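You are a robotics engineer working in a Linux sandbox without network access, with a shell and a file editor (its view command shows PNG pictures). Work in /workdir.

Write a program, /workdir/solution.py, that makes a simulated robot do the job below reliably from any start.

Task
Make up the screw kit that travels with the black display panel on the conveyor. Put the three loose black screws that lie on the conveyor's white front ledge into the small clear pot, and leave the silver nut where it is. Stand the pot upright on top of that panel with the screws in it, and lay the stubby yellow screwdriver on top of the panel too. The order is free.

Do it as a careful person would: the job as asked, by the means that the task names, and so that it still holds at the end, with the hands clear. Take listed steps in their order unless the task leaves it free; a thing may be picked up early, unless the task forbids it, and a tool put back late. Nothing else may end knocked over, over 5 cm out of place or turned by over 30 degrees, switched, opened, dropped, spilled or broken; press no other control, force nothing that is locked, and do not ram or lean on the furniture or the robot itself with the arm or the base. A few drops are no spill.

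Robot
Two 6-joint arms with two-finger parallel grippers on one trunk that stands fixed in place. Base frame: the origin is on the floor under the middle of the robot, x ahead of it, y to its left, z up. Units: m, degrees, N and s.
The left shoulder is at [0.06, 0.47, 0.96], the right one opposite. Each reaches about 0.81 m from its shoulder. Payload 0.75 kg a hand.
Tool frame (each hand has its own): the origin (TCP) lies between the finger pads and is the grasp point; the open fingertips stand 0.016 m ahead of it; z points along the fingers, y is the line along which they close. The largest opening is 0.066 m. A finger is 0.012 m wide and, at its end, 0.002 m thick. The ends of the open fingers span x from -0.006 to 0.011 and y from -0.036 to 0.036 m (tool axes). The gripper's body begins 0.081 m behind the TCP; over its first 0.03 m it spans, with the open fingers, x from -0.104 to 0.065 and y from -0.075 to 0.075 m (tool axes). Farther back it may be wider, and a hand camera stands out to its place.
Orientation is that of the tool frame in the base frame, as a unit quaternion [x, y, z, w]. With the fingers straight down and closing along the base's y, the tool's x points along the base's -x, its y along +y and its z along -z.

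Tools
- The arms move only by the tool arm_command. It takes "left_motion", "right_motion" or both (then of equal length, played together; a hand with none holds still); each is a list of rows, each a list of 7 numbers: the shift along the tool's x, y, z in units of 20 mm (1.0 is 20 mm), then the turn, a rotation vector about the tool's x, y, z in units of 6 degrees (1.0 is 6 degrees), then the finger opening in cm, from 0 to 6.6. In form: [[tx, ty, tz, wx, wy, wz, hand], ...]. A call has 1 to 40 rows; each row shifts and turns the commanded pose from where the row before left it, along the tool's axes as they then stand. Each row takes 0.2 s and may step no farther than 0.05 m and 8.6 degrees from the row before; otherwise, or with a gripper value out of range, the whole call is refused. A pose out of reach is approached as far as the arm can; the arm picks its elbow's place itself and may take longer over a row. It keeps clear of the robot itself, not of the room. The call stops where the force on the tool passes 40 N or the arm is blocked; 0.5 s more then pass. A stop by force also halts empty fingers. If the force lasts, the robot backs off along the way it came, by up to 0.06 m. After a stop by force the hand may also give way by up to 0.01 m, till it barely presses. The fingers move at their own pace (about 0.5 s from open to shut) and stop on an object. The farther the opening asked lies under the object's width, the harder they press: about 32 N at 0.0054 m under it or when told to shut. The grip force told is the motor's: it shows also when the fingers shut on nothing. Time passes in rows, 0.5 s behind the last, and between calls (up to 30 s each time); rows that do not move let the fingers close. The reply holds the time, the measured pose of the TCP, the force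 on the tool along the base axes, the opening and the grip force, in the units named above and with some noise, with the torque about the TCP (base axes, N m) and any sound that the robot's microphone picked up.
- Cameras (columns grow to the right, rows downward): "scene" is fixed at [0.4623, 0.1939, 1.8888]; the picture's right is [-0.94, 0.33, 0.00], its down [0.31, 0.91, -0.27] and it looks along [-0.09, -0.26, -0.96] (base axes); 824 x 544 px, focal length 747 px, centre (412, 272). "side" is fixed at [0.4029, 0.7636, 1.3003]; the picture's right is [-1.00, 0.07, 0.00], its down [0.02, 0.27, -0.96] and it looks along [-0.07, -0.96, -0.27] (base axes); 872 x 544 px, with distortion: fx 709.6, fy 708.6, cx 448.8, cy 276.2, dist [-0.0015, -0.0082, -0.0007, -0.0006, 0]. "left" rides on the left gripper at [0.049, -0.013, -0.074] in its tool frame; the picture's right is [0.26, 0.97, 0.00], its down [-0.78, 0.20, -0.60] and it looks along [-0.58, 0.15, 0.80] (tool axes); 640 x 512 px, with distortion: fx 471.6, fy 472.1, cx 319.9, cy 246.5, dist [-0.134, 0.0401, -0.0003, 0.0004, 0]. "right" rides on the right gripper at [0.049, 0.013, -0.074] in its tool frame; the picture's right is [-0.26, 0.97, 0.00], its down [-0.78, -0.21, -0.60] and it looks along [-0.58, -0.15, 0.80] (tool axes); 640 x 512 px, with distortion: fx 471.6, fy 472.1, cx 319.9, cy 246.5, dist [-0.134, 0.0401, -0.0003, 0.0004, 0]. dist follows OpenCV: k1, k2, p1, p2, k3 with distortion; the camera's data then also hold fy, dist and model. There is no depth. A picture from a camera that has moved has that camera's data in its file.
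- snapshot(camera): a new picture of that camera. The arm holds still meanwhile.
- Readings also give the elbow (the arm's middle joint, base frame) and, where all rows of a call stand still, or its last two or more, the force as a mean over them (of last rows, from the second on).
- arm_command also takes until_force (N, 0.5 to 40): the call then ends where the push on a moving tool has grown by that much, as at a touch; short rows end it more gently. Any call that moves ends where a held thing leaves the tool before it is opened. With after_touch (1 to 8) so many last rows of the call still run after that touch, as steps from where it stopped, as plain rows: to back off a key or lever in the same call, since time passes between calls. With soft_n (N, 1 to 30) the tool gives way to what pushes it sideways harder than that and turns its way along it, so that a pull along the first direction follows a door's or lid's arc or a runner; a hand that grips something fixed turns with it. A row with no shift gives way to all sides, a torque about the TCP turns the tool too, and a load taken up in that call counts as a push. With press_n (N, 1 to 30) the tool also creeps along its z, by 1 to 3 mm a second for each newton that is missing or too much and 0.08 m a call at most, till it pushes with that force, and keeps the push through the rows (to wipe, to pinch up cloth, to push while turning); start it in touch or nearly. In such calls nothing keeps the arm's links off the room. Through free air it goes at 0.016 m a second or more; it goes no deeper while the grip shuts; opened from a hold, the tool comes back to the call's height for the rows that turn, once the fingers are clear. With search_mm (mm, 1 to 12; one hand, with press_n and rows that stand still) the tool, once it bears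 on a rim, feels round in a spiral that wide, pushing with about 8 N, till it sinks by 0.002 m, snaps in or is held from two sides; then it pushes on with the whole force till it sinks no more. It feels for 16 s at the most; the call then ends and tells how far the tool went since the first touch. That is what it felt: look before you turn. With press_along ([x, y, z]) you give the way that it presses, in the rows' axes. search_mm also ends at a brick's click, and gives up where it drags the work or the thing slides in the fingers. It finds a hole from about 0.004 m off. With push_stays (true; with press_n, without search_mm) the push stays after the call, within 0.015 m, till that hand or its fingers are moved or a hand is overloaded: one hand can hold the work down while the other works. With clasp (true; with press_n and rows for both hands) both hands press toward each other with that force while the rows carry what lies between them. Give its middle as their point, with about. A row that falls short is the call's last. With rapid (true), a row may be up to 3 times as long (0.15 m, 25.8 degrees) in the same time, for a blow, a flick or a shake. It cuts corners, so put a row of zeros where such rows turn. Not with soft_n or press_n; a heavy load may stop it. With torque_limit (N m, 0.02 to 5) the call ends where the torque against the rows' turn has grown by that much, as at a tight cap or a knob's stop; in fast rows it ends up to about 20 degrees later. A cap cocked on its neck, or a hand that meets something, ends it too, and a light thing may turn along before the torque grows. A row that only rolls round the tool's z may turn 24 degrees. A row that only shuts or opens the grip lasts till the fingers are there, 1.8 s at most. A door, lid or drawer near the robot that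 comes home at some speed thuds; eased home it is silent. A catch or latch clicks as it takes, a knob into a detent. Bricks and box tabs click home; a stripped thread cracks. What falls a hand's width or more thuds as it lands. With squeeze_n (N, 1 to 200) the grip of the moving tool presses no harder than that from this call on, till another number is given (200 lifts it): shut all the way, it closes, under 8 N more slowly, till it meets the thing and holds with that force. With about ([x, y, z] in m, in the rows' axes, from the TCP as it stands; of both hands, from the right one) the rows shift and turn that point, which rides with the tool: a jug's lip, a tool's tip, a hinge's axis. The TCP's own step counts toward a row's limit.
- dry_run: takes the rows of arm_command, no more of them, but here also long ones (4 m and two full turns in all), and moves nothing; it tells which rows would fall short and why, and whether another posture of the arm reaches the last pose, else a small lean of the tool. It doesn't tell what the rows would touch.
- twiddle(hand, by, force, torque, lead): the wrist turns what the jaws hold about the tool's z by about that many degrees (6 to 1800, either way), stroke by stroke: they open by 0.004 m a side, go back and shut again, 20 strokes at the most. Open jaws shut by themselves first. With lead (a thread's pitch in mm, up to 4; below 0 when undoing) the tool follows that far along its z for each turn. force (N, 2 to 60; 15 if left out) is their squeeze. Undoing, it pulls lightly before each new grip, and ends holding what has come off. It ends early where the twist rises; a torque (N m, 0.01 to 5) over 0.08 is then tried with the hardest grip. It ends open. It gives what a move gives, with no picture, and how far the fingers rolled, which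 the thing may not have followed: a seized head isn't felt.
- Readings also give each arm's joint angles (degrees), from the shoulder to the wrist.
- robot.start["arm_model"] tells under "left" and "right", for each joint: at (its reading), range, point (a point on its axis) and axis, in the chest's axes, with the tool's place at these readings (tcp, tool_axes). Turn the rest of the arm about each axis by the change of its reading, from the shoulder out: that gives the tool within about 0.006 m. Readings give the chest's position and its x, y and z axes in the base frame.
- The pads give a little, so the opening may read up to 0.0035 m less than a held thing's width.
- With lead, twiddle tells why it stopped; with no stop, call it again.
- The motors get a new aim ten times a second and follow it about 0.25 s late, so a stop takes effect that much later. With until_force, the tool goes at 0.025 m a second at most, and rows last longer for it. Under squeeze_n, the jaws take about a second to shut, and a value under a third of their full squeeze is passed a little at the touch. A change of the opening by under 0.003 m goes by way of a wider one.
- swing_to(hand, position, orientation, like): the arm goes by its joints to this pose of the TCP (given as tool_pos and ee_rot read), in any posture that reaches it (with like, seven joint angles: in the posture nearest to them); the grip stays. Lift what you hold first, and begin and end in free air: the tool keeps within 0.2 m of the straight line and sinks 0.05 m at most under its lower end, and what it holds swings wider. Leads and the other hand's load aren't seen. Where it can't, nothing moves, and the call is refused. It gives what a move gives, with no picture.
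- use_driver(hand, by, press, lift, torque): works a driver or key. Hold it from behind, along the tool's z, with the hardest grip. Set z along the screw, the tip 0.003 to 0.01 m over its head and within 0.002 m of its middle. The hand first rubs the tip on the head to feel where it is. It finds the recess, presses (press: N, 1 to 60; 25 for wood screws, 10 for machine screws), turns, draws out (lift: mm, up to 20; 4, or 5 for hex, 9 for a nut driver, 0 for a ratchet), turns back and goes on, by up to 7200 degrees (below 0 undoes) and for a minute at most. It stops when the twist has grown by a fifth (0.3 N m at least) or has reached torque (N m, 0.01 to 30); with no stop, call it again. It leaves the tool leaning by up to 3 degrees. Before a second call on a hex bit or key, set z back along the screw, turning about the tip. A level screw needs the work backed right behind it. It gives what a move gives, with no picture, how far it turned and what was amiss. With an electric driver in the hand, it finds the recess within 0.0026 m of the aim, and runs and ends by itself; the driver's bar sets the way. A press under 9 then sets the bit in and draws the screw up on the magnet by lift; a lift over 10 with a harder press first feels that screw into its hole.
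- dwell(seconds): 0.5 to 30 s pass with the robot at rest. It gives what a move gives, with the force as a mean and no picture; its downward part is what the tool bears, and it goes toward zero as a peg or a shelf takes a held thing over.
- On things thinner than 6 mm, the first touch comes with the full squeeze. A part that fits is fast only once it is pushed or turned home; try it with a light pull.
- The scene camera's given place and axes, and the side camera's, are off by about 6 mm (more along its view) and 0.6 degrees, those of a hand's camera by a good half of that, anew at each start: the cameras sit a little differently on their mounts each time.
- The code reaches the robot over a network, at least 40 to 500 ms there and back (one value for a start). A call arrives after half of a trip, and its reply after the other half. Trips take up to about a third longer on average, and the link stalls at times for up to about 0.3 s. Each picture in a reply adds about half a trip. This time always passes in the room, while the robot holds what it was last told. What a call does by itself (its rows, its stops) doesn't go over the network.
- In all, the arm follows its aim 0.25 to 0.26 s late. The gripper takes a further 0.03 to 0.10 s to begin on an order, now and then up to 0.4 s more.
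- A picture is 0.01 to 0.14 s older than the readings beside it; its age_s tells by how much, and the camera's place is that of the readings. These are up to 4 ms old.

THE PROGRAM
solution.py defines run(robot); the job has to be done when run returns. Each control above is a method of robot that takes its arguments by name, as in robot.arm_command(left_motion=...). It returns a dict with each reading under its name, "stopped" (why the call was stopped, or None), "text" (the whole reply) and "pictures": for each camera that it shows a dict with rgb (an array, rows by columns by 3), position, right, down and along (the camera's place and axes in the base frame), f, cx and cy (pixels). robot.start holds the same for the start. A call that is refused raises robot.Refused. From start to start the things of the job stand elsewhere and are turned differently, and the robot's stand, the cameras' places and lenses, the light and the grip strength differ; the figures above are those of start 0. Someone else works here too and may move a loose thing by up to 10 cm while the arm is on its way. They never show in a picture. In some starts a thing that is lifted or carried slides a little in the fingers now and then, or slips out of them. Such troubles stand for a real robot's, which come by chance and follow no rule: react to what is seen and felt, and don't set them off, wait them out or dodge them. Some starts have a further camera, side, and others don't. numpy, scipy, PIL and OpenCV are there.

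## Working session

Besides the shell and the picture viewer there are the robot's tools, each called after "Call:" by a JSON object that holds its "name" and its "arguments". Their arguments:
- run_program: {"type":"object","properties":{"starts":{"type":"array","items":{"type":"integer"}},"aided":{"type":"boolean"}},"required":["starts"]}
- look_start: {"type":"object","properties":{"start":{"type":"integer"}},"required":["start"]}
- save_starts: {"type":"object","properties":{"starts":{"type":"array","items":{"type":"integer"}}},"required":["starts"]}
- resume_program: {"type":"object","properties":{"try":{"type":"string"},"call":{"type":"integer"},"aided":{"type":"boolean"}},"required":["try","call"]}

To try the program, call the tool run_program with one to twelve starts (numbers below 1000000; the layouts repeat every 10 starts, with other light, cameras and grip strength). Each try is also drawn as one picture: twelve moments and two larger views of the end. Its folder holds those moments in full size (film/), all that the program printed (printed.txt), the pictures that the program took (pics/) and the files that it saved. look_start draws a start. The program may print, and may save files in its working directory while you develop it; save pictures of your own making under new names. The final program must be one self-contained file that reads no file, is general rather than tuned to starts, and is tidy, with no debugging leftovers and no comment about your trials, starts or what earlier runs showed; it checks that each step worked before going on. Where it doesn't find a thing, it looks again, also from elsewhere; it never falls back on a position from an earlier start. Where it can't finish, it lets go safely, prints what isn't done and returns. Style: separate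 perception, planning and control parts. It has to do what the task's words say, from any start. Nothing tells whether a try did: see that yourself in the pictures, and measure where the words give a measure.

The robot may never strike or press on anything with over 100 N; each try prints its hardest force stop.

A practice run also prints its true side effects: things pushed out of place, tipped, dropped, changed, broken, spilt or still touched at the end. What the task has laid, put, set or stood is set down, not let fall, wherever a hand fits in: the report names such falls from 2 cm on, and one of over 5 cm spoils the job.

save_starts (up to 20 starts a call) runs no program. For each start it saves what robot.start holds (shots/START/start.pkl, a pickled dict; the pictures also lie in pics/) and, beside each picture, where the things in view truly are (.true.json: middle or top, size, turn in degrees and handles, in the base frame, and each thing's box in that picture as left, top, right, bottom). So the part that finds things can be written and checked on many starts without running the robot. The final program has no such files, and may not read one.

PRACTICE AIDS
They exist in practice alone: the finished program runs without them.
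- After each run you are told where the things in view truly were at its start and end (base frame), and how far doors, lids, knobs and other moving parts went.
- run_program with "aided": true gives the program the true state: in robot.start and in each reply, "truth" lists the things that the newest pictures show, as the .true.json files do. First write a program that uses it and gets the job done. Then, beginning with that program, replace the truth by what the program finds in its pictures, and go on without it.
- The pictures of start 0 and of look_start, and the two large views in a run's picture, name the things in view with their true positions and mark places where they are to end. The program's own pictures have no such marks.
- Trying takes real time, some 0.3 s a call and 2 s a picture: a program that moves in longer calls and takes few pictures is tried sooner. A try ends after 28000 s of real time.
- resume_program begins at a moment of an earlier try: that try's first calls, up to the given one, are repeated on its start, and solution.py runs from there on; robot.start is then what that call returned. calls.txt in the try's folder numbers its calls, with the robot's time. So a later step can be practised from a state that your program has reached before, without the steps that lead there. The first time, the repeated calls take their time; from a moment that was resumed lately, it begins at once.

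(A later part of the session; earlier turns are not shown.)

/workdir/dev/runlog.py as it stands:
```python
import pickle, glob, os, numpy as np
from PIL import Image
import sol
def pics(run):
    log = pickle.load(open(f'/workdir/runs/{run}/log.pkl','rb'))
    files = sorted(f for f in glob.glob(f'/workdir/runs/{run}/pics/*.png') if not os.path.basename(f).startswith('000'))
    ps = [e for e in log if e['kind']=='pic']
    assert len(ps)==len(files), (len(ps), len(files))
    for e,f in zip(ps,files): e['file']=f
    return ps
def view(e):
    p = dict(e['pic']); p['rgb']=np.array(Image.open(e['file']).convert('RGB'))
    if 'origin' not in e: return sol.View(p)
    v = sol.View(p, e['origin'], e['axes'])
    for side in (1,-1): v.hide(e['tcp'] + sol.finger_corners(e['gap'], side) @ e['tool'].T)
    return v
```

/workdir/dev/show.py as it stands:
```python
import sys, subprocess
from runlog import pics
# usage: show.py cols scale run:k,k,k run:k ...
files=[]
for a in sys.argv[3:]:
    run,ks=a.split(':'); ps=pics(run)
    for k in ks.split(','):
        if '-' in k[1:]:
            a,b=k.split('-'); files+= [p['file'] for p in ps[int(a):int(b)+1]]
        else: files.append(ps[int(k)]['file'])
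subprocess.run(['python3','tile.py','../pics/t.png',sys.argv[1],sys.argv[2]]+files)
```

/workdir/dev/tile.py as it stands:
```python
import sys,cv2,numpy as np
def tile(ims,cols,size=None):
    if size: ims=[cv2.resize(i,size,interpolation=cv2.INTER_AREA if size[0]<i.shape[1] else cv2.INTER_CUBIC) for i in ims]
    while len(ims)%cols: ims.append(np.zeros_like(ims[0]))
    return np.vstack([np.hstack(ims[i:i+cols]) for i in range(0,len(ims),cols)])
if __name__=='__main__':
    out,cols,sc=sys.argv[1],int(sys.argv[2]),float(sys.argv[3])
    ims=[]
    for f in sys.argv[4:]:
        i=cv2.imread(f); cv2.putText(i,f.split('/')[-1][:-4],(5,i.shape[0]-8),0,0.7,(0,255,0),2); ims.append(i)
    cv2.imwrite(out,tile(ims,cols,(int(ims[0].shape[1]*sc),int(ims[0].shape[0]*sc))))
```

Call:
{"name": "run_program", "arguments": {"starts": [126,130,131,132,133,134,135,137]}}

```text
start 126: the program ran to its end; ended at 294 s after 193 calls; force stops 0; side effects: none; picture: runs/020_start126/film.png
truly, at the start (base frame, m): black screw middle [0.373, -0.178, 0.903], turned -90.0 degrees; small pot middle [0.374, -0.108, 0.915], turned -23.0 degrees; black screw middle [0.373, -0.042, 0.903], turned -90.0 degrees; black screw middle [0.353, 0.032, 0.903], turned -90.0 degrees; display panel middle [0.562, -0.031, 1.011], turned -90.0 degrees; stubby screwdriver middle [0.354, 0.101, 0.916], turned 138.0 degrees; front panel screw middle [0.492, -0.076, 1.022], turned to 1440.0 degrees (shut 0.0, open 1440.0); conveyor roller middle [0.441, -0.2, 0.881], turned to 0.0 degrees (shut 0.0, open 360.0); conveyor roller middle [0.441, -0.149, 0.881], turned to 0.0 degrees (shut 0.0, open 360.0); conveyor roller middle [0.441, -0.251, 0.881], turned to 0.0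 degrees (shut 0.0, open 360.0); steel nut middle [0.363, 0.27, 0.903], turned -90.0 degrees; conveyor roller middle [0.441, 0.105, 0.881], turned to 0.0 degrees (shut 0.0, open 360.0); conveyor roller middle [0.441, 0.054, 0.881], turned to 0.0 degrees (shut 0.0, open 360.0); conveyor roller middle [0.441, 0.156, 0.881], turned to 0.0 degrees (shut 0.0, open 360.0); conveyor roller middle [0.441, -0.098, 0.881], turned to 0.0 degrees (shut 0.0, open 360.0); conveyor roller middle [0.441, -0.302, 0.881], turned to 0.0 degrees (shut 0.0, open 360.0)
truly, at the end (base frame, m): black screw middle [0.545, 0.055, 1.027], turned -86.0 degrees; small pot middle [0.545, 0.05, 1.035], turned -8.0 degrees; black screw middle [0.542, 0.049, 1.031], turned 116.0 degrees; black screw middle [0.546, 0.045, 1.027], turned 96.0 degrees; display panel middle [0.562, -0.031, 1.011], turned -90.0 degrees; stubby screwdriver middle [0.56, 0.137, 1.036], turned 165.0 degrees; conveyor roller middle [0.441, -0.454, 0.881], turned to 0.0 degrees (shut 0.0, open 360.0); conveyor roller middle [0.441, -0.505, 0.881], turned to 0.0 degrees (shut 0.0, open 360.0); conveyor roller middle [0.441, -0.403, 0.881], turned to 0.0 degrees (shut 0.0, open 360.0); conveyor roller middle [0.441, -0.556, 0.881], turned to -0.0 degrees (shut 0.0, open 360.0); steel nut middle [0.363, 0.27, 0.903], turned -90.0 degrees; conveyor roller middle [0.441, -0.352, 0.881], turned to 0.0 degrees (shut 0.0, open 360.0); conveyor roller middle [0.441, -0.606, 0.881], turned to -0.0 degrees (shut 0.0, open 360.0); conveyor roller middle [0.441, 0.308, 0.881], turned to 0.0 degrees (shut 0.0, open 360.0); conveyor roller middle [0.441, -0.657, 0.881], turned to -0.0 degrees (shut 0.0, open 360.0); conveyor roller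 middle [0.441, 0.257, 0.881], turned to 0.0 degrees (shut 0.0, open 360.0)
truly, parts that move: front panel screw turns from 0 (shut) to 1440 (open) degrees: 1440 at the start, 1440 to 1440 on the way, 1440 at the end; conveyor roller turns from 0 (shut) to 360 (open) degrees: 0 at the start, 0 to 0 on the way, 0 at the end; conveyor roller turns from 0 (shut) to 360 (open) degrees: 0 at the start, 0 to 0 on the way, 0 at the end; conveyor roller turns from 0 (shut) to 360 (open) degrees: 0 at the start, 0 to 0 on the way, 0 at the end; conveyor roller turns from 0 (shut) to 360 (open) degrees: 0 at the start, 0 to 0.9 on the way, 0 at the end; conveyor roller turns from 0 (shut) to 360 (open) degrees: 0 at the start, 0 to 0.9 on the way, 0 at the end; conveyor roller turns from 0 (shut) to 360 (open) degrees: 0 at the start, 0 to 0 on the way, 0 at the end; conveyor roller turns from 0 (shut) to 360 (open) degrees: 0 at the start, 0 to 0 on the way, 0 at the end
Done: the pot with the screws and the screwdriver are on the panel

start 130: the program ran to its end; ended at 295 s after 197 calls; force stops 0; side effects: none; picture: runs/020_start130/film.png
truly, at the start (base frame, m): black screw middle [0.373, -0.178, 0.903], turned -90.0 degrees; small pot middle [0.349, -0.094, 0.915], turned -158.0 degrees; black screw middle [0.373, -0.042, 0.903], turned -90.0 degrees; black screw middle [0.353, 0.032, 0.903], turned -90.0 degrees; display panel middle [0.562, -0.031, 1.011], turned -90.0 degrees; stubby screwdriver middle [0.357, 0.163, 0.916], turned -148.0 degrees; front panel screw middle [0.492, -0.076, 1.022], turned to 1440.0 degrees (shut 0.0, open 1440.0); conveyor roller middle [0.441, 0.46, 0.881], turned to 0.0 degrees (shut 0.0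, open 360.0); conveyor roller middle [0.441, 0.511, 0.881], turned to 0.0 degrees (shut 0.0, open 360.0); conveyor roller middle [0.441, 0.41, 0.881], turned to 0.0 degrees (shut 0.0, open 360.0); conveyor roller middle [0.441, 0.562, 0.881], turned to 0.0 degrees (shut 0.0, open 360.0); conveyor roller middle [0.441, 0.359, 0.881], turned to 0.0 degrees (shut 0.0, open 360.0); steel nut middle [0.363, 0.27, 0.903], turned -90.0 degrees; conveyor roller middle [0.441, -0.149, 0.881], turned to 0.0 degrees (shut 0.0, open 360.0); conveyor roller middle [0.441, -0.098, 0.881], turned to 0.0 degrees (shut 0.0, open 360.0); conveyor roller middle [0.441, -0.2, 0.881], turned to 0.0 degrees (shut 0.0, open 360.0)
truly, at the end (base frame, m): black screw middle [0.546, 0.068, 1.032], turned 167.0 degrees; small pot middle [0.545, 0.071, 1.035], turned -141.0 degrees; black screw middle [0.544, 0.067, 1.027], turned -94.0 degrees; black screw middle [0.544, 0.075, 1.027], turned -115.0 degrees; display panel middle [0.562, -0.032, 1.011], turned -90.0 degrees; stubby screwdriver middle [0.535, 0.145, 1.036], turned 169.0 degrees; conveyor roller middle [0.441, -0.454, 0.881], turned to 0.0 degrees (shut 0.0, open 360.0); conveyor roller middle [0.441, -0.505, 0.881], turned to 0.0 degrees (shut 0.0, open 360.0); conveyor roller middle [0.441, -0.403, 0.881], turned to 0.0 degrees (shut 0.0, open 360.0); conveyor roller middle [0.441, -0.556, 0.881], turned to -0.0 degrees (shut 0.0, open 360.0); steel nut middle [0.363, 0.27, 0.903], turned -90.0 degrees; conveyor roller middle [0.441, -0.352, 0.881], turned to 0.0 degrees (shut 0.0, open 360.0); conveyor roller middle [0.441, -0.606, 0.881], turned to -0.0 degrees (shut 0.0, open 360.0); conveyor roller middle [0.441, 0.308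, 0.881], turned to 0.0 degrees (shut 0.0, open 360.0); conveyor roller middle [0.441, -0.657, 0.881], turned to -0.0 degrees (shut 0.0, open 360.0); conveyor roller middle [0.441, 0.257, 0.881], turned to 0.0 degrees (shut 0.0, open 360.0)
truly, parts that move: front panel screw turns from 0 (shut) to 1440 (open) degrees: 1440 at the start, 1440 to 1440 on the way, 1440 at the end; conveyor roller turns from 0 (shut) to 360 (open) degrees: 0 at the start, 0 to 0 on the way, 0 at the end; conveyor roller turns from 0 (shut) to 360 (open) degrees: 0 at the start, 0 to 0 on the way, 0 at the end; conveyor roller turns from 0 (shut) to 360 (open) degrees: 0 at the start, 0 to 0 on the way, 0 at the end; conveyor roller turns from 0 (shut) to 360 (open) degrees: 0 at the start, 0 to 0 on the way, 0 at the end; conveyor roller turns from 0 (shut) to 360 (open) degrees: 0 at the start, 0 to 0 on the way, 0 at the end; conveyor roller turns from 0 (shut) to 360 (open) degrees: 0 at the start, 0 to 5.8 on the way, 5.8 at the end; conveyor roller turns from 0 (shut) to 360 (open) degrees: 0 at the start, 0 to 5.8 on the way, 5.8 at the end
Done: the pot with the screws and the screwdriver are on the panel

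start 131: the program ran to its end; ended at 345 s after 194 calls; force stops 0; side effects: none; picture: runs/020_start131/film.png
truly, at the start (base frame, m): black screw middle [0.323, -0.128, 0.903], turned -90.0 degrees; small pot middle [0.321, -0.043, 0.915], turned -31.0 degrees; black screw middle [0.323, 0.008, 0.903], turned -90.0 degrees; black screw middle [0.303, 0.082, 0.903], turned -90.0 degrees; display panel middle [0.512, 0.019, 1.011], turned -90.0 degrees; stubby screwdriver middle [0.31, 0.206, 0.916], turned 14.0 degrees; front panel screw middle [0.442, -0.026, 1.022], turned to 1440.0 degrees (shut 0.0, open 1440.0); conveyor roller middle [0.391, 0.104, 0.881], turned to 0.0 degrees (shut 0.0, open 360.0); conveyor roller middle [0.391, 0.155, 0.881], turned to 0.0 degrees (shut 0.0, open 360.0); conveyor roller middle [0.391, 0.053, 0.881], turned to 0.0 degrees (shut 0.0, open 360.0); conveyor roller middle [0.391, -0.099, 0.881], turned to 0.0 degrees (shut 0.0, open 360.0); conveyor roller middle [0.391, -0.15, 0.881], turned to 0.0 degrees (shut 0.0, open 360.0); conveyor roller middle [0.391, -0.048, 0.881], turned to 0.0 degrees (shut 0.0, open 360.0); conveyor roller middle [0.391, 0.206, 0.881], turned to 0.0 degrees (shut 0.0, open 360.0); conveyor roller middle [0.391, 0.002, 0.881], turned to 0.0 degrees (shut 0.0, open 360.0); conveyor roller middle [0.391, -0.201, 0.881], turned to 0.0 degrees (shut 0.0, open 360.0)
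truly, at the end (base frame, m): black screw middle [0.492, 0.068, 1.027], turned -60.0 degrees; small pot middle [0.494, 0.068, 1.035], turned 2.0 degrees; black screw middle [0.492, 0.071, 1.032], turned 82.0 degrees; black screw middle [0.498, 0.071, 1.031], turned -167.0 degrees; display panel middle [0.512, 0.014, 1.011], turned -90.0 degrees; stubby screwdriver middle [0.496, 0.17, 1.037], turned -3.0 degrees; conveyor roller middle [0.391, -0.455, 0.881], turned to 0.0 degrees (shut 0.0, open 360.0); steel nut middle [0.313, 0.32, 0.903], turned -90.0 degrees; conveyor roller middle [0.391, 0.46, 0.881], turned to 0.0 degrees (shut 0.0, open 360.0); conveyor roller middle [0.391, -0.506, 0.881], turned to -0.0 degrees (shut 0.0, open 360.0); conveyor roller middle [0.391, 0.51, 0.881], turned to 0.0 degrees (shut 0.0, open 360.0); conveyor roller middle [0.391, -0.404, 0.881], turned to 0.0 degrees (shut 0.0, open 360.0); conveyor roller middle [0.391, 0.409, 0.881], turned to 0.0 degrees (shut 0.0, open 360.0); conveyor roller middle [0.391, -0.556, 0.881], turned to -0.0 degrees (shut 0.0, open 360.0); conveyor roller middle [0.391, 0.561, 0.881], turned to 0.0 degrees (shut 0.0, open 360.0); conveyor roller middle [0.391, -0.353, 0.881], turned to 0.0 degrees (shut 0.0, open 360.0)
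truly, parts that move: front panel screw turns from 0 (shut) to 1440 (open) degrees: 1440 at the start, 1440 to 1440 on the way, 1440 at the end; conveyor roller turns from 0 (shut) to 360 (open) degrees: 0 at the start, 0 to 12.5 on the way, 12.5 at the end; conveyor roller turns from 0 (shut) to 360 (open) degrees: 0 at the start, 0 to 0 on the way, 0 at the end; conveyor roller turns from 0 (shut) to 360 (open) degrees: 0 at the start, 0 to 12.5 on the way, 12.5 at the end; conveyor roller turns from 0 (shut) to 360 (open) degrees: 0 at the start, 0 to 12.5 on the way, 12.5 at the end; conveyor roller turns from 0 (shut) to 360 (open) degrees: 0 at the start, 0 to 0 on the way, 0 at the end; conveyor roller turns from 0 (shut) to 360 (open) degrees: 0 at the start, 0 to 12.5 on the way, 12.5 at the end; conveyor roller turns from 0 (shut) to 360 (open) degrees: 0 at the start, 0 to 0 on the way, 0 at the end
Setback: the screwdriver is not seen where it was
Done: the pot with the screws and the screwdriver are on the panel

start 132: the program ran to its end; ended at 376 s after 205 calls; force stops 0; side effects: parts pot is still touched; picture: runs/020_start132/film.png
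truly, at the start (base frame, m): black screw middle [0.323, -0.078, 0.903], turned -90.0 degrees; small pot middle [0.332, -0.027, 0.915], turned -175.0 degrees; black screw middle [0.323, 0.058, 0.903], turned -90.0 degrees; black screw middle [0.303, 0.132, 0.903], turned -90.0 degrees; display panel middle [0.512, 0.069, 1.011], turned -90.0 degrees; stubby screwdriver middle [0.306, 0.263, 0.916], turned -148.0 degrees; front panel screw middle [0.442, 0.024, 1.022], turned to 1440.0 degrees (shut 0.0, open 1440.0); conveyor roller middle [0.391, -0.456, 0.881], turned to -0.0 degrees (shut 0.0, open 360.0); conveyor roller middle [0.391, -0.506, 0.881], turned to -0.0 degrees (shut 0.0, open 360.0); conveyor roller middle [0.391, -0.405, 0.881], turned to 0.0 degrees (shut 0.0, open 360.0); conveyor roller middle [0.391, -0.557, 0.881], turned to -0.0 degrees (shut 0.0, open 360.0); conveyor roller middle [0.391, 0.205, 0.881], turned to 0.0 degrees (shut 0.0, open 360.0); conveyor roller middle [0.391, 0.256, 0.881], turned to 0.0 degrees (shut 0.0, open 360.0); conveyor roller middle [0.391, 0.154, 0.881], turned to 0.0 degrees (shut 0.0, open 360.0); conveyor roller middle [0.391, -0.354, 0.881], turned to 0.0 degrees (shut 0.0, open 360.0); steel nut middle [0.313, 0.37, 0.903], turned -90.0 degrees
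truly, at the end (base frame, m): black screw middle [0.263, 0.46, 1.084], turned 22.0 degrees; small pot middle [0.263, 0.464, 1.091], turned -62.0 degrees; black screw middle [0.261, 0.461, 1.088], turned 152.0 degrees; black screw middle [0.26, 0.467, 1.086], turned -60.0 degrees; display panel middle [0.512, 0.069, 1.011], turned -90.0 degrees; stubby screwdriver middle [0.49, 0.222, 1.036], turned -167.0 degrees; steel nut middle [0.313, 0.37, 0.903], turned -90.0 degrees; conveyor roller middle [0.391, -0.456, 0.881], turned to -0.0 degrees (shut 0.0, open 360.0); conveyor roller middle [0.391, -0.506, 0.881], turned to -0.0 degrees (shut 0.0, open 360.0); conveyor roller middle [0.391, 0.459, 0.881], turned to 0.0 degrees (shut 0.0, open 360.0); conveyor roller middle [0.391, -0.405, 0.881], turned to 0.0 degrees (shut 0.0, open 360.0); conveyor roller middle [0.391, 0.51, 0.881], turned to 0.0 degrees (shut 0.0, open 360.0); conveyor roller middle [0.391, -0.557, 0.881], turned to -0.0 degrees (shut 0.0, open 360.0); conveyor roller middle [0.391, 0.408, 0.881], turned to 0.0 degrees (shut 0.0, open 360.0); conveyor roller middle [0.391, 0.56, 0.881], turned to 0.0 degrees (shut 0.0, open 360.0); conveyor roller middle [0.391, -0.354, 0.881], turned to 0.0 degrees (shut 0.0, open 360.0)
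truly, parts that move: front panel screw turns from 0 (shut) to 1440 (open) degrees: 1440 at the start, 1440 to 1440 on the way, 1440 at the end; conveyor roller turns from 0 (shut) to 360 (open) degrees: -0 at the start, -0 to -0 on the way, -0 at the end; conveyor roller turns from 0 (shut) to 360 (open) degrees: -0 at the start, -0 to -0 on the way, -0 at the end; conveyor roller turns from 0 (shut) to 360 (open) degrees: 0 at the start, 0 to 0 on the way, 0 at the end; conveyor roller turns from 0 (shut) to 360 (open) degrees: -0 at the start, -0 to -0 on the way, -0 at the end; conveyor roller turns from 0 (shut) to 360 (open) degrees: 0 at the start, -0.1 to 0 on the way, -0.1 at the end; conveyor roller turns from 0 (shut) to 360 (open) degrees: 0 at the start, 0 to 0 on the way, 0 at the end; conveyor roller turns from 0 (shut) to 360 (open) degrees: 0 at the start, -0.1 to 0 on the way, -0.1 at the end
Not done: the pot is not on the panel; only 2 of 3 screws were seen in the pot

start 133: the program ran to its end; ended at 355 s after 185 calls; force stops 0; side effects: none; picture: runs/020_start133/film.png
truly, at the start (base frame, m): black screw middle [0.323, -0.128, 0.903], turned -90.0 degrees; small pot middle [0.305, -0.071, 0.915], turned -46.0 degrees; black screw middle [0.323, 0.008, 0.903], turned -90.0 degrees; black screw middle [0.303, 0.082, 0.903], turned -90.0 degrees; display panel middle [0.512, 0.019, 1.011], turned -90.0 degrees; stubby screwdriver middle [0.314, 0.254, 0.916], turned -155.0 degrees; front panel screw middle [0.442, -0.026, 1.022], turned to 1440.0 degrees (shut 0.0, open 1440.0); conveyor roller middle [0.391, -0.455, 0.881], turned to 0.0 degrees (shut 0.0, open 360.0); conveyor roller middle [0.391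, -0.506, 0.881], turned to -0.0 degrees (shut 0.0, open 360.0); conveyor roller middle [0.391, -0.404, 0.881], turned to 0.0 degrees (shut 0.0, open 360.0); conveyor roller middle [0.391, -0.556, 0.881], turned to -0.0 degrees (shut 0.0, open 360.0); conveyor roller middle [0.391, -0.353, 0.881], turned to 0.0 degrees (shut 0.0, open 360.0); conveyor roller middle [0.391, 0.104, 0.881], turned to 0.0 degrees (shut 0.0, open 360.0); conveyor roller middle [0.391, 0.155, 0.881], turned to 0.0 degrees (shut 0.0, open 360.0); conveyor roller middle [0.391, -0.607, 0.881], turned to -0.0 degrees (shut 0.0, open 360.0); conveyor roller middle [0.391, 0.053, 0.881], turned to 0.0 degrees (shut 0.0, open 360.0)
truly, at the end (base frame, m): black screw middle [0.492, 0.092, 1.027], turned 148.0 degrees; small pot middle [0.489, 0.095, 1.035], turned -11.0 degrees; black screw middle [0.487, 0.093, 1.031], turned 110.0 degrees; black screw middle [0.491, 0.1, 1.03], turned 105.0 degrees; display panel middle [0.512, 0.02, 1.011], turned -90.0 degrees; stubby screwdriver middle [0.49, 0.189, 1.036], turned 173.0 degrees; steel nut middle [0.313, 0.32, 0.903], turned -90.0 degrees; conveyor roller middle [0.391, -0.455, 0.881], turned to 0.0 degrees (shut 0.0, open 360.0); conveyor roller middle [0.391, -0.506, 0.881], turned to -0.0 degrees (shut 0.0, open 360.0); conveyor roller middle [0.391, -0.404, 0.881], turned to 0.0 degrees (shut 0.0, open 360.0); conveyor roller middle [0.391, 0.409, 0.881], turned to 0.0 degrees (shut 0.0, open 360.0); conveyor roller middle [0.391, -0.556, 0.881], turned to -0.0 degrees (shut 0.0, open 360.0); conveyor roller middle [0.391, -0.353, 0.881], turned to 0.0 degrees (shut 0.0, open 360.0); conveyor roller middle [0.391, 0.358, 0.881],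 turned to 0.0 degrees (shut 0.0, open 360.0); conveyor roller middle [0.391, -0.607, 0.881], turned to -0.0 degrees (shut 0.0, open 360.0); conveyor roller middle [0.391, 0.612, 0.881], turned to 0.0 degrees (shut 0.0, open 360.0)
truly, parts that move: front panel screw turns from 0 (shut) to 1440 (open) degrees: 1440 at the start, 1440 to 1440 on the way, 1440 at the end; conveyor roller turns from 0 (shut) to 360 (open) degrees: 0 at the start, 0 to 0 on the way, 0 at the end; conveyor roller turns from 0 (shut) to 360 (open) degrees: -0 at the start, -0 to -0 on the way, -0 at the end; conveyor roller turns from 0 (shut) to 360 (open) degrees: 0 at the start, 0 to 0 on the way, 0 at the end; conveyor roller turns from 0 (shut) to 360 (open) degrees: -0 at the start, -0 to -0 on the way, -0 at the end; conveyor roller turns from 0 (shut) to 360 (open) degrees: 0 at the start, 0 to 0 on the way, 0 at the end; conveyor roller turns from 0 (shut) to 360 (open) degrees: 0 at the start, -0.1 to 0 on the way, -0.1 at the end; conveyor roller turns from 0 (shut) to 360 (open) degrees: 0 at the start, -0.1 to 0 on the way, -0.1 at the end
Done: the pot with the screws and the screwdriver are on the panel

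start 134: the program ran to its end; ended at 354 s after 199 calls; force stops 0; side effects: none; picture: runs/020_start134/film.png
truly, at the start (base frame, m): black screw middle [0.323, -0.128, 0.903], turned -90.0 degrees; small pot middle [0.329, -0.034, 0.915], turned -95.0 degrees; black screw middle [0.323, 0.008, 0.903], turned -90.0 degrees; black screw middle [0.303, 0.082, 0.903], turned -90.0 degrees; display panel middle [0.512, 0.019, 1.011], turned -90.0 degrees; stubby screwdriver middle [0.305, 0.159, 0.916], turned 145.0 degrees; front panel screw middle [0.442, -0.026, 1.022], turned to 1440.0 degrees (shut 0.0, open 1440.0); conveyor roller middle [0.391, -0.099, 0.881], turned to 0.0 degrees (shut 0.0, open 360.0); conveyor roller middle [0.391, -0.048, 0.881], turned to 0.0 degrees (shut 0.0, open 360.0); conveyor roller middle [0.391, 0.104, 0.881], turned to 0.0 degrees (shut 0.0, open 360.0); conveyor roller middle [0.391, 0.155, 0.881], turned to 0.0 degrees (shut 0.0, open 360.0); conveyor roller middle [0.391, -0.15, 0.881], turned to 0.0 degrees (shut 0.0, open 360.0); conveyor roller middle [0.391, 0.053, 0.881], turned to 0.0 degrees (shut 0.0, open 360.0); conveyor roller middle [0.391, 0.206, 0.881], turned to 0.0 degrees (shut 0.0, open 360.0); conveyor roller middle [0.391, 0.002, 0.881], turned to 0.0 degrees (shut 0.0, open 360.0); steel nut middle [0.313, 0.32, 0.903], turned -90.0 degrees
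truly, at the end (base frame, m): black screw middle [0.493, 0.097, 1.027], turned 136.0 degrees; small pot middle [0.493, 0.099, 1.035], turned -63.0 degrees; black screw middle [0.491, 0.101, 1.032], turned -138.0 degrees; black screw middle [0.497, 0.103, 1.031], turned -147.0 degrees; display panel middle [0.512, 0.019, 1.011], turned -90.0 degrees; stubby screwdriver middle [0.519, 0.186, 1.036], turned 0.0 degrees; steel nut middle [0.313, 0.32, 0.903], turned -90.0 degrees; conveyor roller middle [0.391, 0.46, 0.881], turned to 0.0 degrees (shut 0.0, open 360.0); conveyor roller middle [0.391, -0.455, 0.881], turned to 0.0 degrees (shut 0.0, open 360.0); conveyor roller middle [0.391, 0.51, 0.881], turned to 0.0 degrees (shut 0.0, open 360.0); conveyor roller middle [0.391, -0.506, 0.881], turned to -0.0 degrees (shut 0.0, open 360.0); conveyor roller middle [0.391, 0.409, 0.881], turned to 0.0 degrees (shut 0.0, open 360.0); conveyor roller middle [0.391, -0.404, 0.881], turned to 0.0 degrees (shut 0.0, open 360.0); conveyor roller middle [0.391, 0.561, 0.881], turned to 0.0 degrees (shut 0.0, open 360.0); conveyor roller middle [0.391, -0.556, 0.881], turned to -0.0 degrees (shut 0.0, open 360.0); conveyor roller middle [0.391, 0.358, 0.881], turned to 0.0 degrees (shut 0.0, open 360.0)
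truly, parts that move: front panel screw turns from 0 (shut) to 1440 (open) degrees: 1440 at the start, 1440 to 1440 on the way, 1440 at the end; conveyor roller turns from 0 (shut) to 360 (open) degrees: 0 at the start, 0 to 0.1 on the way, 0.1 at the end; conveyor roller turns from 0 (shut) to 360 (open) degrees: 0 at the start, 0 to 0.1 on the way, 0 at the end; conveyor roller turns from 0 (shut) to 360 (open) degrees: 0 at the start, 0 to 0.1 on the way, 0 at the end; conveyor roller turns from 0 (shut) to 360 (open) degrees: 0 at the start, 0 to 0.1 on the way, 0 at the end; conveyor roller turns from 0 (shut) to 360 (open) degrees: 0 at the start, 0 to 0.1 on the way, 0.1 at the end; conveyor roller turns from 0 (shut) to 360 (open) degrees: 0 at the start, 0 to 0.1 on the way, 0 at the end; conveyor roller turns from 0 (shut) to 360 (open) degrees: 0 at the start, 0 to 0 on the way, 0 at the end
Setback: the screwdriver is not held: the gap is 0 mm
Setback: the left arm was stopped in row 1 (left hand): the held thing left the tool; the commanded pose is now the measured one
Setback: the screwdriver is not seen where it was set down
Done: the pot with the screws and the screwdriver are on the panel

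start 135: the program ran to its end; ended at 305 s after 188 calls; force stops 0; side effects: none; picture: runs/020_start135/film.png
truly, at the start (base frame, m): black screw middle [0.373, -0.078, 0.903], turned -90.0 degrees; small pot middle [0.363, 0.006, 0.915], turned 40.0 degrees; black screw middle [0.373, 0.058, 0.903], turned -90.0 degrees; black screw middle [0.353, 0.132, 0.903], turned -90.0 degrees; display panel middle [0.562, 0.069, 1.011], turned -90.0 degrees; stubby screwdriver middle [0.339, 0.258, 0.916], turned -151.0 degrees; front panel screw middle [0.492, 0.024, 1.022], turned to 1440.0 degrees (shut 0.0, open 1440.0); conveyor roller middle [0.441, -0.456, 0.881], turned to -0.0 degrees (shut 0.0, open 360.0); conveyor roller middle [0.441, -0.506, 0.881], turned to -0.0 degrees (shut 0.0, open 360.0); conveyor roller middle [0.441, -0.405, 0.881], turned to 0.0 degrees (shut 0.0, open 360.0); conveyor roller middle [0.441, -0.557, 0.881], turned to -0.0 degrees (shut 0.0, open 360.0); conveyor roller middle [0.441, 0.205, 0.881], turned to 0.0 degrees (shut 0.0, open 360.0); conveyor roller middle [0.441, 0.154, 0.881], turned to 0.0 degrees (shut 0.0, open 360.0); conveyor roller middle [0.441, -0.354, 0.881], turned to 0.0 degrees (shut 0.0, open 360.0); conveyor roller middle [0.441, 0.256, 0.881], turned to 0.0 degrees (shut 0.0, open 360.0); steel nut middle [0.363, 0.37, 0.903], turned -90.0 degrees
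truly, at the end (base frame, m): black screw middle [0.543, 0.132, 1.027], turned -35.0 degrees; small pot middle [0.541, 0.134, 1.035], turned 70.0 degrees; black screw middle [0.54, 0.133, 1.032], turned -125.0 degrees; black screw middle [0.54, 0.14, 1.03], turned -74.0 degrees; display panel middle [0.561, 0.073, 1.011], turned -90.0 degrees; stubby screwdriver middle [0.543, 0.23, 1.036], turned -165.0 degrees; steel nut middle [0.363, 0.37, 0.903], turned -90.0 degrees; conveyor roller middle [0.441, 0.459, 0.881], turned to 0.0 degrees (shut 0.0, open 360.0); conveyor roller middle [0.441, 0.51, 0.881], turned to 0.0 degrees (shut 0.0, open 360.0); conveyor roller middle [0.441, 0.408, 0.881], turned to 0.0 degrees (shut 0.0, open 360.0); conveyor roller middle [0.441, -0.456, 0.881], turned to -0.0 degrees (shut 0.0, open 360.0); conveyor roller middle [0.441, -0.506, 0.881], turned to -0.0 degrees (shut 0.0, open 360.0); conveyor roller middle [0.441, 0.56, 0.881], turned to 0.0 degrees (shut 0.0, open 360.0); conveyor roller middle [0.441, -0.405, 0.881], turned to 0.0 degrees (shut 0.0, open 360.0); conveyor roller middle [0.441, -0.354, 0.881], turned to 0.0 degrees (shut 0.0, open 360.0); conveyor roller middle [0.441, 0.611, 0.881], turned to 0.0 degrees (shut 0.0, open 360.0)
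truly, parts that move: front panel screw turns from 0 (shut) to 1440 (open) degrees: 1440 at the start, 1440 to 1440 on the way, 1440 at the end; conveyor roller turns from 0 (shut) to 360 (open) degrees: -0 at the start, -0 to -0 on the way, -0 at the end; conveyor roller turns from 0 (shut) to 360 (open) degrees: -0 at the start, -0 to -0 on the way, -0 at the end; conveyor roller turns from 0 (shut) to 360 (open) degrees: 0 at the start, 0 to 0 on the way, 0 at the end; conveyor roller turns from 0 (shut) to 360 (open) degrees: -0 at the start, -0 to -0 on the way, -0 at the end; conveyor roller turns from 0 (shut) to 360 (open) degrees: 0 at the start, -8.3 to 0 on the way, -8.3 at the end; conveyor roller turns from 0 (shut) to 360 (open) degrees: 0 at the start, -8.3 to 0 on the way, -8.3 at the end; conveyor roller turns from 0 (shut) to 360 (open) degrees: 0 at the start, 0 to 0 on the way, 0 at the end
Done: the pot with the screws and the screwdriver are on the panel

start 137: the program ran to its end; ended at 282 s after 183 calls; force stops 0; side effects: none; picture: runs/020_start137/film.png
truly, at the start (base frame, m): black screw middle [0.323, -0.128, 0.903], turned -90.0 degrees; small pot middle [0.301, -0.051, 0.915], turned 133.0 degrees; black screw middle [0.323, 0.008, 0.903], turned -90.0 degrees; black screw middle [0.303, 0.082, 0.903], turned -90.0 degrees; display panel middle [0.512, 0.019, 1.011], turned -90.0 degrees; stubby screwdriver middle [0.295, 0.247, 0.916], turned 48.0 degrees; front panel screw middle [0.442, -0.026, 1.022], turned to 1440.0 degrees (shut 0.0, open 1440.0); conveyor roller middle [0.391, -0.455, 0.881], turned to 0.0 degrees (shut 0.0, open 360.0); conveyor roller middle [0.391, -0.506, 0.881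], turned to -0.0 degrees (shut 0.0, open 360.0); conveyor roller middle [0.391, -0.404, 0.881], turned to 0.0 degrees (shut 0.0, open 360.0); conveyor roller middle [0.391, -0.556, 0.881], turned to -0.0 degrees (shut 0.0, open 360.0); conveyor roller middle [0.391, -0.353, 0.881], turned to 0.0 degrees (shut 0.0, open 360.0); conveyor roller middle [0.391, 0.104, 0.881], turned to 0.0 degrees (shut 0.0, open 360.0); conveyor roller middle [0.391, 0.155, 0.881], turned to 0.0 degrees (shut 0.0, open 360.0); conveyor roller middle [0.391, -0.607, 0.881], turned to -0.0 degrees (shut 0.0, open 360.0); conveyor roller middle [0.391, 0.053, 0.881], turned to 0.0 degrees (shut 0.0, open 360.0)
truly, at the end (base frame, m): black screw middle [0.484, 0.1, 1.027], turned -44.0 degrees; small pot middle [0.488, 0.097, 1.035], turned 169.0 degrees; black screw middle [0.485, 0.099, 1.033], turned -150.0 degrees; black screw middle [0.49, 0.1, 1.031], turned 68.0 degrees; display panel middle [0.512, 0.019, 1.011], turned -90.0 degrees; stubby screwdriver middle [0.502, 0.185, 1.036], turned 3.0 degrees; conveyor roller middle [0.391, -0.455, 0.881], turned to 0.0 degrees (shut 0.0, open 360.0); steel nut middle [0.313, 0.32, 0.903], turned -90.0 degrees; conveyor roller middle [0.391, -0.506, 0.881], turned to -0.0 degrees (shut 0.0, open 360.0); conveyor roller middle [0.391, 0.46, 0.881], turned to 0.0 degrees (shut 0.0, open 360.0); conveyor roller middle [0.391, -0.404, 0.881], turned to 0.0 degrees (shut 0.0, open 360.0); conveyor roller middle [0.391, 0.51, 0.881], turned to 0.0 degrees (shut 0.0, open 360.0); conveyor roller middle [0.391, 0.409, 0.881], turned to 0.0 degrees (shut 0.0, open 360.0); conveyor roller middle [0.391, -0.556, 0.881], turned to -0.0 degrees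 (shut 0.0, open 360.0); conveyor roller middle [0.391, -0.353, 0.881], turned to 0.0 degrees (shut 0.0, open 360.0); conveyor roller middle [0.391, 0.358, 0.881], turned to 0.0 degrees (shut 0.0, open 360.0)
truly, parts that move: front panel screw turns from 0 (shut) to 1440 (open) degrees: 1440 at the start, 1440 to 1440 on the way, 1440 at the end; conveyor roller turns from 0 (shut) to 360 (open) degrees: 0 at the start, 0 to 0 on the way, 0 at the end; conveyor roller turns from 0 (shut) to 360 (open) degrees: -0 at the start, -0 to -0 on the way, -0 at the end; conveyor roller turns from 0 (shut) to 360 (open) degrees: 0 at the start, 0 to 0 on the way, 0 at the end; conveyor roller turns from 0 (shut) to 360 (open) degrees: -0 at the start, -0 to -0 on the way, -0 at the end; conveyor roller turns from 0 (shut) to 360 (open) degrees: 0 at the start, 0 to 0 on the way, 0 at the end; conveyor roller turns from 0 (shut) to 360 (open) degrees: 0 at the start, -0.1 to 0 on the way, -0.1 at the end; conveyor roller turns from 0 (shut) to 360 (open) degrees: 0 at the start, 0 to 0 on the way, -0 at the end
Done: the pot with the screws and the screwdriver are on the panel
```

```bash
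cd /workdir; grep -n "count_screws" runs/020_start132/trace.txt; n=$(grep -n "^> take (screw\[" runs/020_start132/trace.txt | sed -n 3p | cut -d: -f1); sed -n "$n,$((n+26))p" runs/020_start132/trace.txt | cut -c1-230; echo; sed -n '14,75p' runs/020_start134/trace.txt | grep -v "touch_down\|^> grip" | cut -c1-170
```

```text
111:> count_screws (job n=1 A=75) -> None 
166:> count_screws (job n=2 A=167) -> None 
215:> count_screws (job n=2 A=146) -> None 
> take (screw[0.3169 0.0653 0.9035]@-12/f0.9000, None) -> (left, screw[0.3206 0.054  0.9023]@-14/f0.8988, [0.10 att[-12.   6.   0.] [0.3207 0.0542 0.915 ]], [0.70 att[330.  16.   0.] [ 0.3305 -0.0254  0.9335]]) 
~  l t=284.0 to [0.3207 0.0542 0.963 ] by [ 0.  0. 48.] err [  0.1  -1.2 -14.1] F [-2.   2.2 -9.8] gap 0.0038
~  l t=285.4 to [0.3207 0.0542 0.963 ] by [-0.1  1.2 14.1] err [ 1.3  1.6 -1.6] F [ 12.3 -21.5   2.8] gap 0.0038
~  l t=287.4 to [ 0.3124 -0.015   0.9635] by [ -9.6 -70.8   2.1] err [-0.3 -0.3 -1.3] F [-6.6 15.3 -3. ] gap 0.0038
#  pic 37 left
> see (left) -> pot[ 0.3317 -0.0308  0.9288]@0/f0.8988 
~  l t=290.4 to [ 0.3295 -0.0302  0.9545] by [ 16.5 -15.8  -8. ] err [ 1.1 -1.4 -1.2] F [-12.1  25.4  -6.7] gap 0.0038
~  l t=292.0 to [ 0.3295 -0.0302  0.9545] by [-1.1  1.4  1.2] err [ 0.2  1.8 -2.7] F [ 13.2 -27.8   3.4] gap 0.0038
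~  l t=293.5 to [ 0.3295 -0.0302  0.9545] by [-0.2 -1.8  2.7] err [0.2 1.9 0.6] F [-11.7  23.6  -6.6] gap 0.0038
~  l t=295.1 to [ 0.3295 -0.0302  0.9545] by [-0.2 -1.9 -0.6] err [-0.5 -0.8  0.2] F [-11.6  24.3  -6.2] gap 0.0038
#  pic 38 left
> see (left) -> pot[ 0.3319 -0.0294  0.9288]@0/f0.8988 
~  l t=298.7 to [ 0.3303 -0.0283  0.9345] by [  0.3   1.7 -20.3] err [-0.4  0.1 -2. ] F [ 2.2 -3.6  7. ] gap 0.0038
~    set_fingers tcp [ 0.3299 -0.028   0.932 ] F [-0.2  0.4  4. ] gap 0.0093
~    set_fingers tcp [ 0.3298 -0.0278  0.9318] F [-0.7  0.   6.1] gap 0.0096
~  l t=303.9 to [ 0.3298 -0.0278  0.9718] by [ 0.  0. 40.] err [ 1.  -1.5  6.5] F [-3.6  7.3 -8.9] gap 0.0096
> choose_hand (.) -> (left, ([0.06 att[ 0. 31.  0.] [ 0.319  -0.0294  0.9813]])) 
~  l t=306.5 to [ 0.319  -0.0294  0.9813] by [-11.8  -0.1   3. ] err [-1.3  0.  -5.6] F [-6.4 20.3 -4.2] gap 0.0102
#  pic 39 left
> count_screws (job n=2 A=146) -> None 
~  l t=310.6 to [0.3021 0.0031 1.1   ] by [-16.   30.9 124.3] err [-1.   3.4  2.6] F [ 0.1 -0.5 -6.9] gap 0.0106
~  l t=315.1 to [0.26   0.4699 1.1   ] by [-41.1 463.4  -2.6] err [-2.7  0.2  5.4] F [ 8.7 -0.5  5.9] gap 0.0106
#  pic 40 scene
> map_scene () -> None (screwdriver[0.5118 0.2377 1.0375]@-164/f1.0210)
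> choose_hand (.) -> (right, ([0.06 att[ 0. 31.  0.] [ 0.2878 -0.4     1.0964]])) 
~  r t=322.9 to [ 0.2878 -0.4     1.0964] by [33.2 66.5 -9.5] err [ 1.6 -1.6  0.7] F [5.8 4.3 7.7] gap 0.0656
#  pic 41 right

> look_closer (left, screwdriver[0.3249 0.1427 0.9165]@145/f0.9000, att[325.  24.   0.]) -> screwdriver[0.3273 0.1543 0.9165]@143/f0.9000 (screwdriver[0.3273 0.1543 0.916
~  l t=42.3 to [0.324  0.1568 0.9556] by [  3.3  14.5 -35.4] err [ 0.2 -0.4  1.3] F [-0.7 -1.7  6. ] gap 0.0539
#  pic 4 left
> see (left) -> screwdriver[0.3281 0.1529 0.9165]@142/f0.9000 
~  l t=44.7 to [0.3248 0.1554 0.9196] by [  0.2  -0.3 -37.4] err [2.8 2.2 0.7] F [ 1.6 -1.1  7.2] gap 0.0539
~  l t=46.1 to [0.3248 0.1554 0.9196] by [-2.8 -2.2 -0.7] err [-1.3 -0.9 -2. ] F [0.6 0.8 5.5] gap 0.0539
~    set_fingers tcp [0.3231 0.1543 0.9173] F [-0.2  1.5  5.5] gap 0.0343
> take (screwdriver[0.3249 0.1427 0.9165]@145/f0.9000, patch[0.512  0.1787 1.021 ]) -> (left, screwdriver[0.3281 0.1529 0.9165]@142/f0.9000, [0.69 att[323.  24.   0.] [0.
~  l t=49.5 to [0.3231 0.1543 0.9653] by [ 0.  0. 48.] err [-0.4  0.  -6.8] F [  1.5  -0.6 -10.9] gap 0.0343
~  l t=50.9 to [0.3231 0.1543 0.9653] by [0.4 0.  6.8] err [-0.4  0.3 -0.4] F [  9.5 -12.6   0.1] gap 0.0343
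~  l t=52.7 to [0.3184 0.1908 0.9653] by [-4.3 36.2  0.4] err [ 1.3 -0.8  0.4] F [ 10.4 -11.2  -3. ] gap 0.0343
~  l t=54.6 to [0.3184 0.1908 1.0663] by [ -1.3   0.8 100.6] err [-1.8 -1.1  1.8] F [ 2.  -2.1 -7.8] gap 0.0
Setback: the screwdriver is not held: the gap is 0 mm
#  TEXT 55.6 ['stopped in row 1 (left hand): the held thing left the tool; the commanded pose is now the measured one']
Setback: the left arm was stopped in row 1 (left hand): the held thing left the tool; the commanded pose is now the measured one
~  l t=57.3 to [0.3122 0.1938 1.1   ] by [-4.   4.4 31.6] err [0.8 1.7 5.5] F [ 2.  -1.9 -7.7] gap 0.0
~  l t=61.5 to [0.2601 0.47   1.1   ] by [-52.9 274.5  -5.5] err [-0.4 -0.4  2.9] F [ 9.4 -1.3  3.2] gap 0.0661
#  pic 5 scene
> map_scene () -> None (screwdriver[0.3219 0.1089 0.9165]@-3/f0.9000, pot[ 0.3303 -0.0354  0.93  ]@0/f0.9000, screw[0.304  0.0798 0.9035]@168/f0.9000, screw[ 0.3221 -0.12
> choose_hand (.) -> (left, ([0.12 att[-3. 12.  0.] [0.3184 0.1091 0.9211]], [2.32 att[-3. 12.  0.] [0.4685 0.1789 1.0421]])) 
~  l t=70.7 to [0.3319 0.1084 0.9901] by [  72.5 -361.2 -112.6] err [-2.3 -0.6 -3.1] F [-6.8 13.1 -1.9] gap 0.0661
#  pic 6 left
> look_closer (left, screwdriver[0.3219 0.1089 0.9165]@-3/f0.9000, att[-3. 12.  0.]) -> screwdriver[0.3218 0.1199 0.9165]@-6/f0.9000 (screwdriver[0.3218 0.1199 0.9165]@-6
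~  l t=74.9 to [0.3182 0.1203 0.9571] by [-11.9  13.5 -30.6] err [  0.1   1.9 -13.3] F [  9.1 -14.2  -0.9] gap 0.0539
~  l t=76.3 to [0.3182 0.1203 0.9571] by [-0.1 -1.9 13.3] err [ 0.2  0.6 -0.7] F [ 3.3 -4.2 -6.4] gap 0.0539
#  pic 7 left
> see (left) -> screwdriver[0.3238 0.119  0.9165]@-8/f0.9000 
~  l t=78.7 to [0.3203 0.1194 0.9211] by [  1.2  -0.8 -36.1] err [-1.5 -0.6  0.3] F [ 1.2 -1.7  7.1] gap 0.0539
~    set_fingers tcp [0.3189 0.1186 0.9209] F [ 1.3 -3.2  7.6] gap 0.0343
> take (screwdriver[0.3219 0.1089 0.9165]@-3/f0.9000, patch[0.512  0.1787 1.021 ]) -> (left, screwdriver[0.3238 0.119  0.9165]@-8/f0.9000, [0.12 att[-6. 12.  0.] [0.3189 
~  l t=81.8 to [0.3189 0.1186 0.9689] by [ 0.  0. 48.] err [ 1.9 -0.3 -0.6] F [ 1.4 -0.6 -8.7] gap 0.0343
~  l t=83.8 to [0.2865 0.19   0.9689] by [-34.3  71.7   0.6] err [ 0.2 -1.   5.2] F [  6.4 -13.5   0.4] gap 0.0343
~  l t=85.8 to [0.2865 0.19   1.0699] by [-0.2  1.  95.8] err [-1.7  1.5 -1.9] F [ 0.1 -1.7 -9.5] gap 0.0343
~  l t=88.7 to [0.4683 0.19   1.0699] by [183.5  -1.5   1.9] err [-0.7 -3.1 -0.8] F [-16.9  11.4 -10.6] gap 0.0343
~  l t=90.3 to [0.4683 0.19   1.0559] by [  0.7   3.1 -13.2] err [ 1.2 -0.  -4.4] F [ 13.1 -11.1   5.9] gap 0.0343
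~  l t=91.7 to [0.4695 0.19   1.0459] by [ 0.   0.  -5.6] err [ 0.2  0.  -3.8] F [ 17.3 -12.4   5.9] gap 0.0343
~    set_fingers tcp [0.4687 0.191  1.04  ] F [-8.8  6.9 -6.5] gap 0.0403
~    set_fingers tcp [0.4683 0.1913 1.0403] F [-9.4  6.7 -6.4] gap 0.0542
~  l t=102.1 to [0.4604 0.1919 1.1195] by [-7.9  0.6 79.2] err [-0.   2.1  1.9] F [-16.5  13.1 -13.5] gap 0.0542
#  pic 8 left
> see (left) -> None 
Setback: the screwdriver is not seen where it was set down
~  l t=106.3 to [0.2601 0.47   1.1   ] by [-200.9  276.6  -21.7] err [-7.6  0.4  1.5] F [10.5 -1.2  5.3] gap 0.0661
#  pic 9 scene
> map_scene () -> None (screwdriver[0.4903 0.181  1.0375]@-10/f1.0210, pot[ 0.3301 -0.0355  0.93  ]@0/f0.9000, screw[0.304  0.0797 0.9035]@167/f0.9000, screw[ 0.3221 -0.1
~  r t=116.7 to [ 0.286 -0.47   0.985] by [  26.4    3.2 -113.6] err [-0.  -2.  -0.8] F [-0.4 -1.6  5.5] gap 0.0661
#  pic 10 right
~  r t=121.2 to [ 0.286 -0.5    0.985] by [  0.1 -28.2   1.1] err [ 0.4  4.9 -1.4] F [-9.2  2.3 -2.8] gap 0.0661
#  pic 11 right
~  r t=125.1 to [ 0.2736 -0.4936  1.1   ] by [-13.2   1.5 116.1] err [ 0.3 -0.1 -1.7] F [ 2.4  1.2 -7.4] gap 0.0661
~  r t=129.3 to [ 0.2599 -0.47    1.1   ] by [-14.   23.7   1.7] err [-0.7 -0.9 -0.3] F [ 8.9 -1.6  3.9] gap 0.0661
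> choose_hand (.) -> (right, ([0.36 att[14. 12.  0.] [ 0.3204 -0.1296  0.9162]], [0.31 att[0. 8. 0.] [ 0.3268 -0.0355  0.9355]])) 
~  r t=134.4 to [ 0.3321 -0.1259  0.9901] by [  73.2  344.9 -109.3] err [-0.7  0.6 -0.5] F [ -7.9 -11.4  -2.4] gap 0.0661
#  pic 12 right
> look_closer (right, screw[ 0.3221 -0.1292  0.9035]@14/f0.9000, att[14. 12.  0.]) -> screw[ 0.3295 -0.1408  0.9035]@16/f0.9000 (pot[ 0.3325 -0.0511  0.93  ]@0/f0.9000, s
~  r t=138.1 to [ 0.3278 -0.1413  0.9622] by [ -2.1 -17.3 -27.4] err [-0.8  0.2 -7.4] F [ 9.3 13.7  0.1] gap 0.0399
```

```bash
cd /workdir/dev; python3 show.py 3 0.9 020_start132:37,38,39 020_start134:4,7,8; cd ..; grep -h -A1 "set_fingers.*gap 0.00[5-9]\|set_fingers.*gap 0.01" runs/01[39]*/trace.txt runs/020*/trace.txt | grep -o "gap 0.0[01][0-9]*$\|^--" | tr '\n' ' ' | sed 's/gap 0.0//g; s/--/|/g' | cut -c1-2000
```

```text
09 06 06 | 09 057 057 | 198 198 | 092 06 06 | 199 199 | 072 061 061 | 199 199 | 089 025 | 199 199 | 089 059 059 | 198 198 | 08 045 | 198 198 | 09 093 061 | 198 198 | 051 054 045 | 199 199 | 095 053 053 | 199 199 | 095 053 053 | 199 199 | 081 056 056 | 199 199 | 073 059 059 | 199 199 | 09 045 | 199 199 | 087 056 059 | 198 198 | 084 046 | 068 057 057 | 084 057 057 | 199 199 | 091 063 063 | 199 199 | 091 056 046 | 199 199 | 073 073 073 | 095 049 | 059 059 04 | 198 198 | 09 061 061 | 082 05 05 | 197 197 | 069 074 046 | 195 195 | 088 091 059 | 199 199 | 095 051 051 | 196 196 | 087 065 065 | 198 198 | 095 049 | 09 061 061 | 09 058 058 | 198 198 | 061 054 054 | 088 062 062 | 196 196 | 084 046 | 198 198 | 088 053 053 | 199 199 | 089 059 059 | 199 199 | 089 049 | 199 199 | 091 046 | 09 061 061 | 09 061 061 | 09 061 061 | 199 199 | 091 047 | 198 198 | 089 061 061 | 199 199 | 091 063 063 | 199 199 | 089 051 051 | 196 196 | 087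 087 087 | 199 199 | 086 051 051 | 095 047 | 095 047 | 198 198 | 088 055 055 | 09 047 | 083 045 | 09 055 055 | 09 059 059 | 089 057 057 | 086 095 046 | 086 059 059 | 093 049 | 084 046 | 09 061 061 | 087 055 055 | 09 061 061 | 09 064 064 | 09 06 06 | 09 06 06 | 092 103 048 | 199 199 | 096 058 058 | 199 199 | 089 055 055 | 197 197 | 091 06 06 | 09 059 059 | 088 046 | 196 196 | 092 049 | 084 063 063 | 198 198 | 09 057 057 | 198 198 | 09 048 | 086 | 137 104 104 | 094 061 061 | 198 198 | 094 047 | 198 198 | 086 099 051 | 198 198 | 093 051 051 | 198 198 | 093 096 096 | 199 199 | 09 059 059 | 199 199 | 09 045 | 199 199 | 09 059 059 | 199 199 | 084 053 053 | 199 199 | 088 095 049 | 199 199 | 084 046 | 087 049 | 09 058 058 | 093 061 061 | 089 059 059 | 089 059 059 | 083 046 
```

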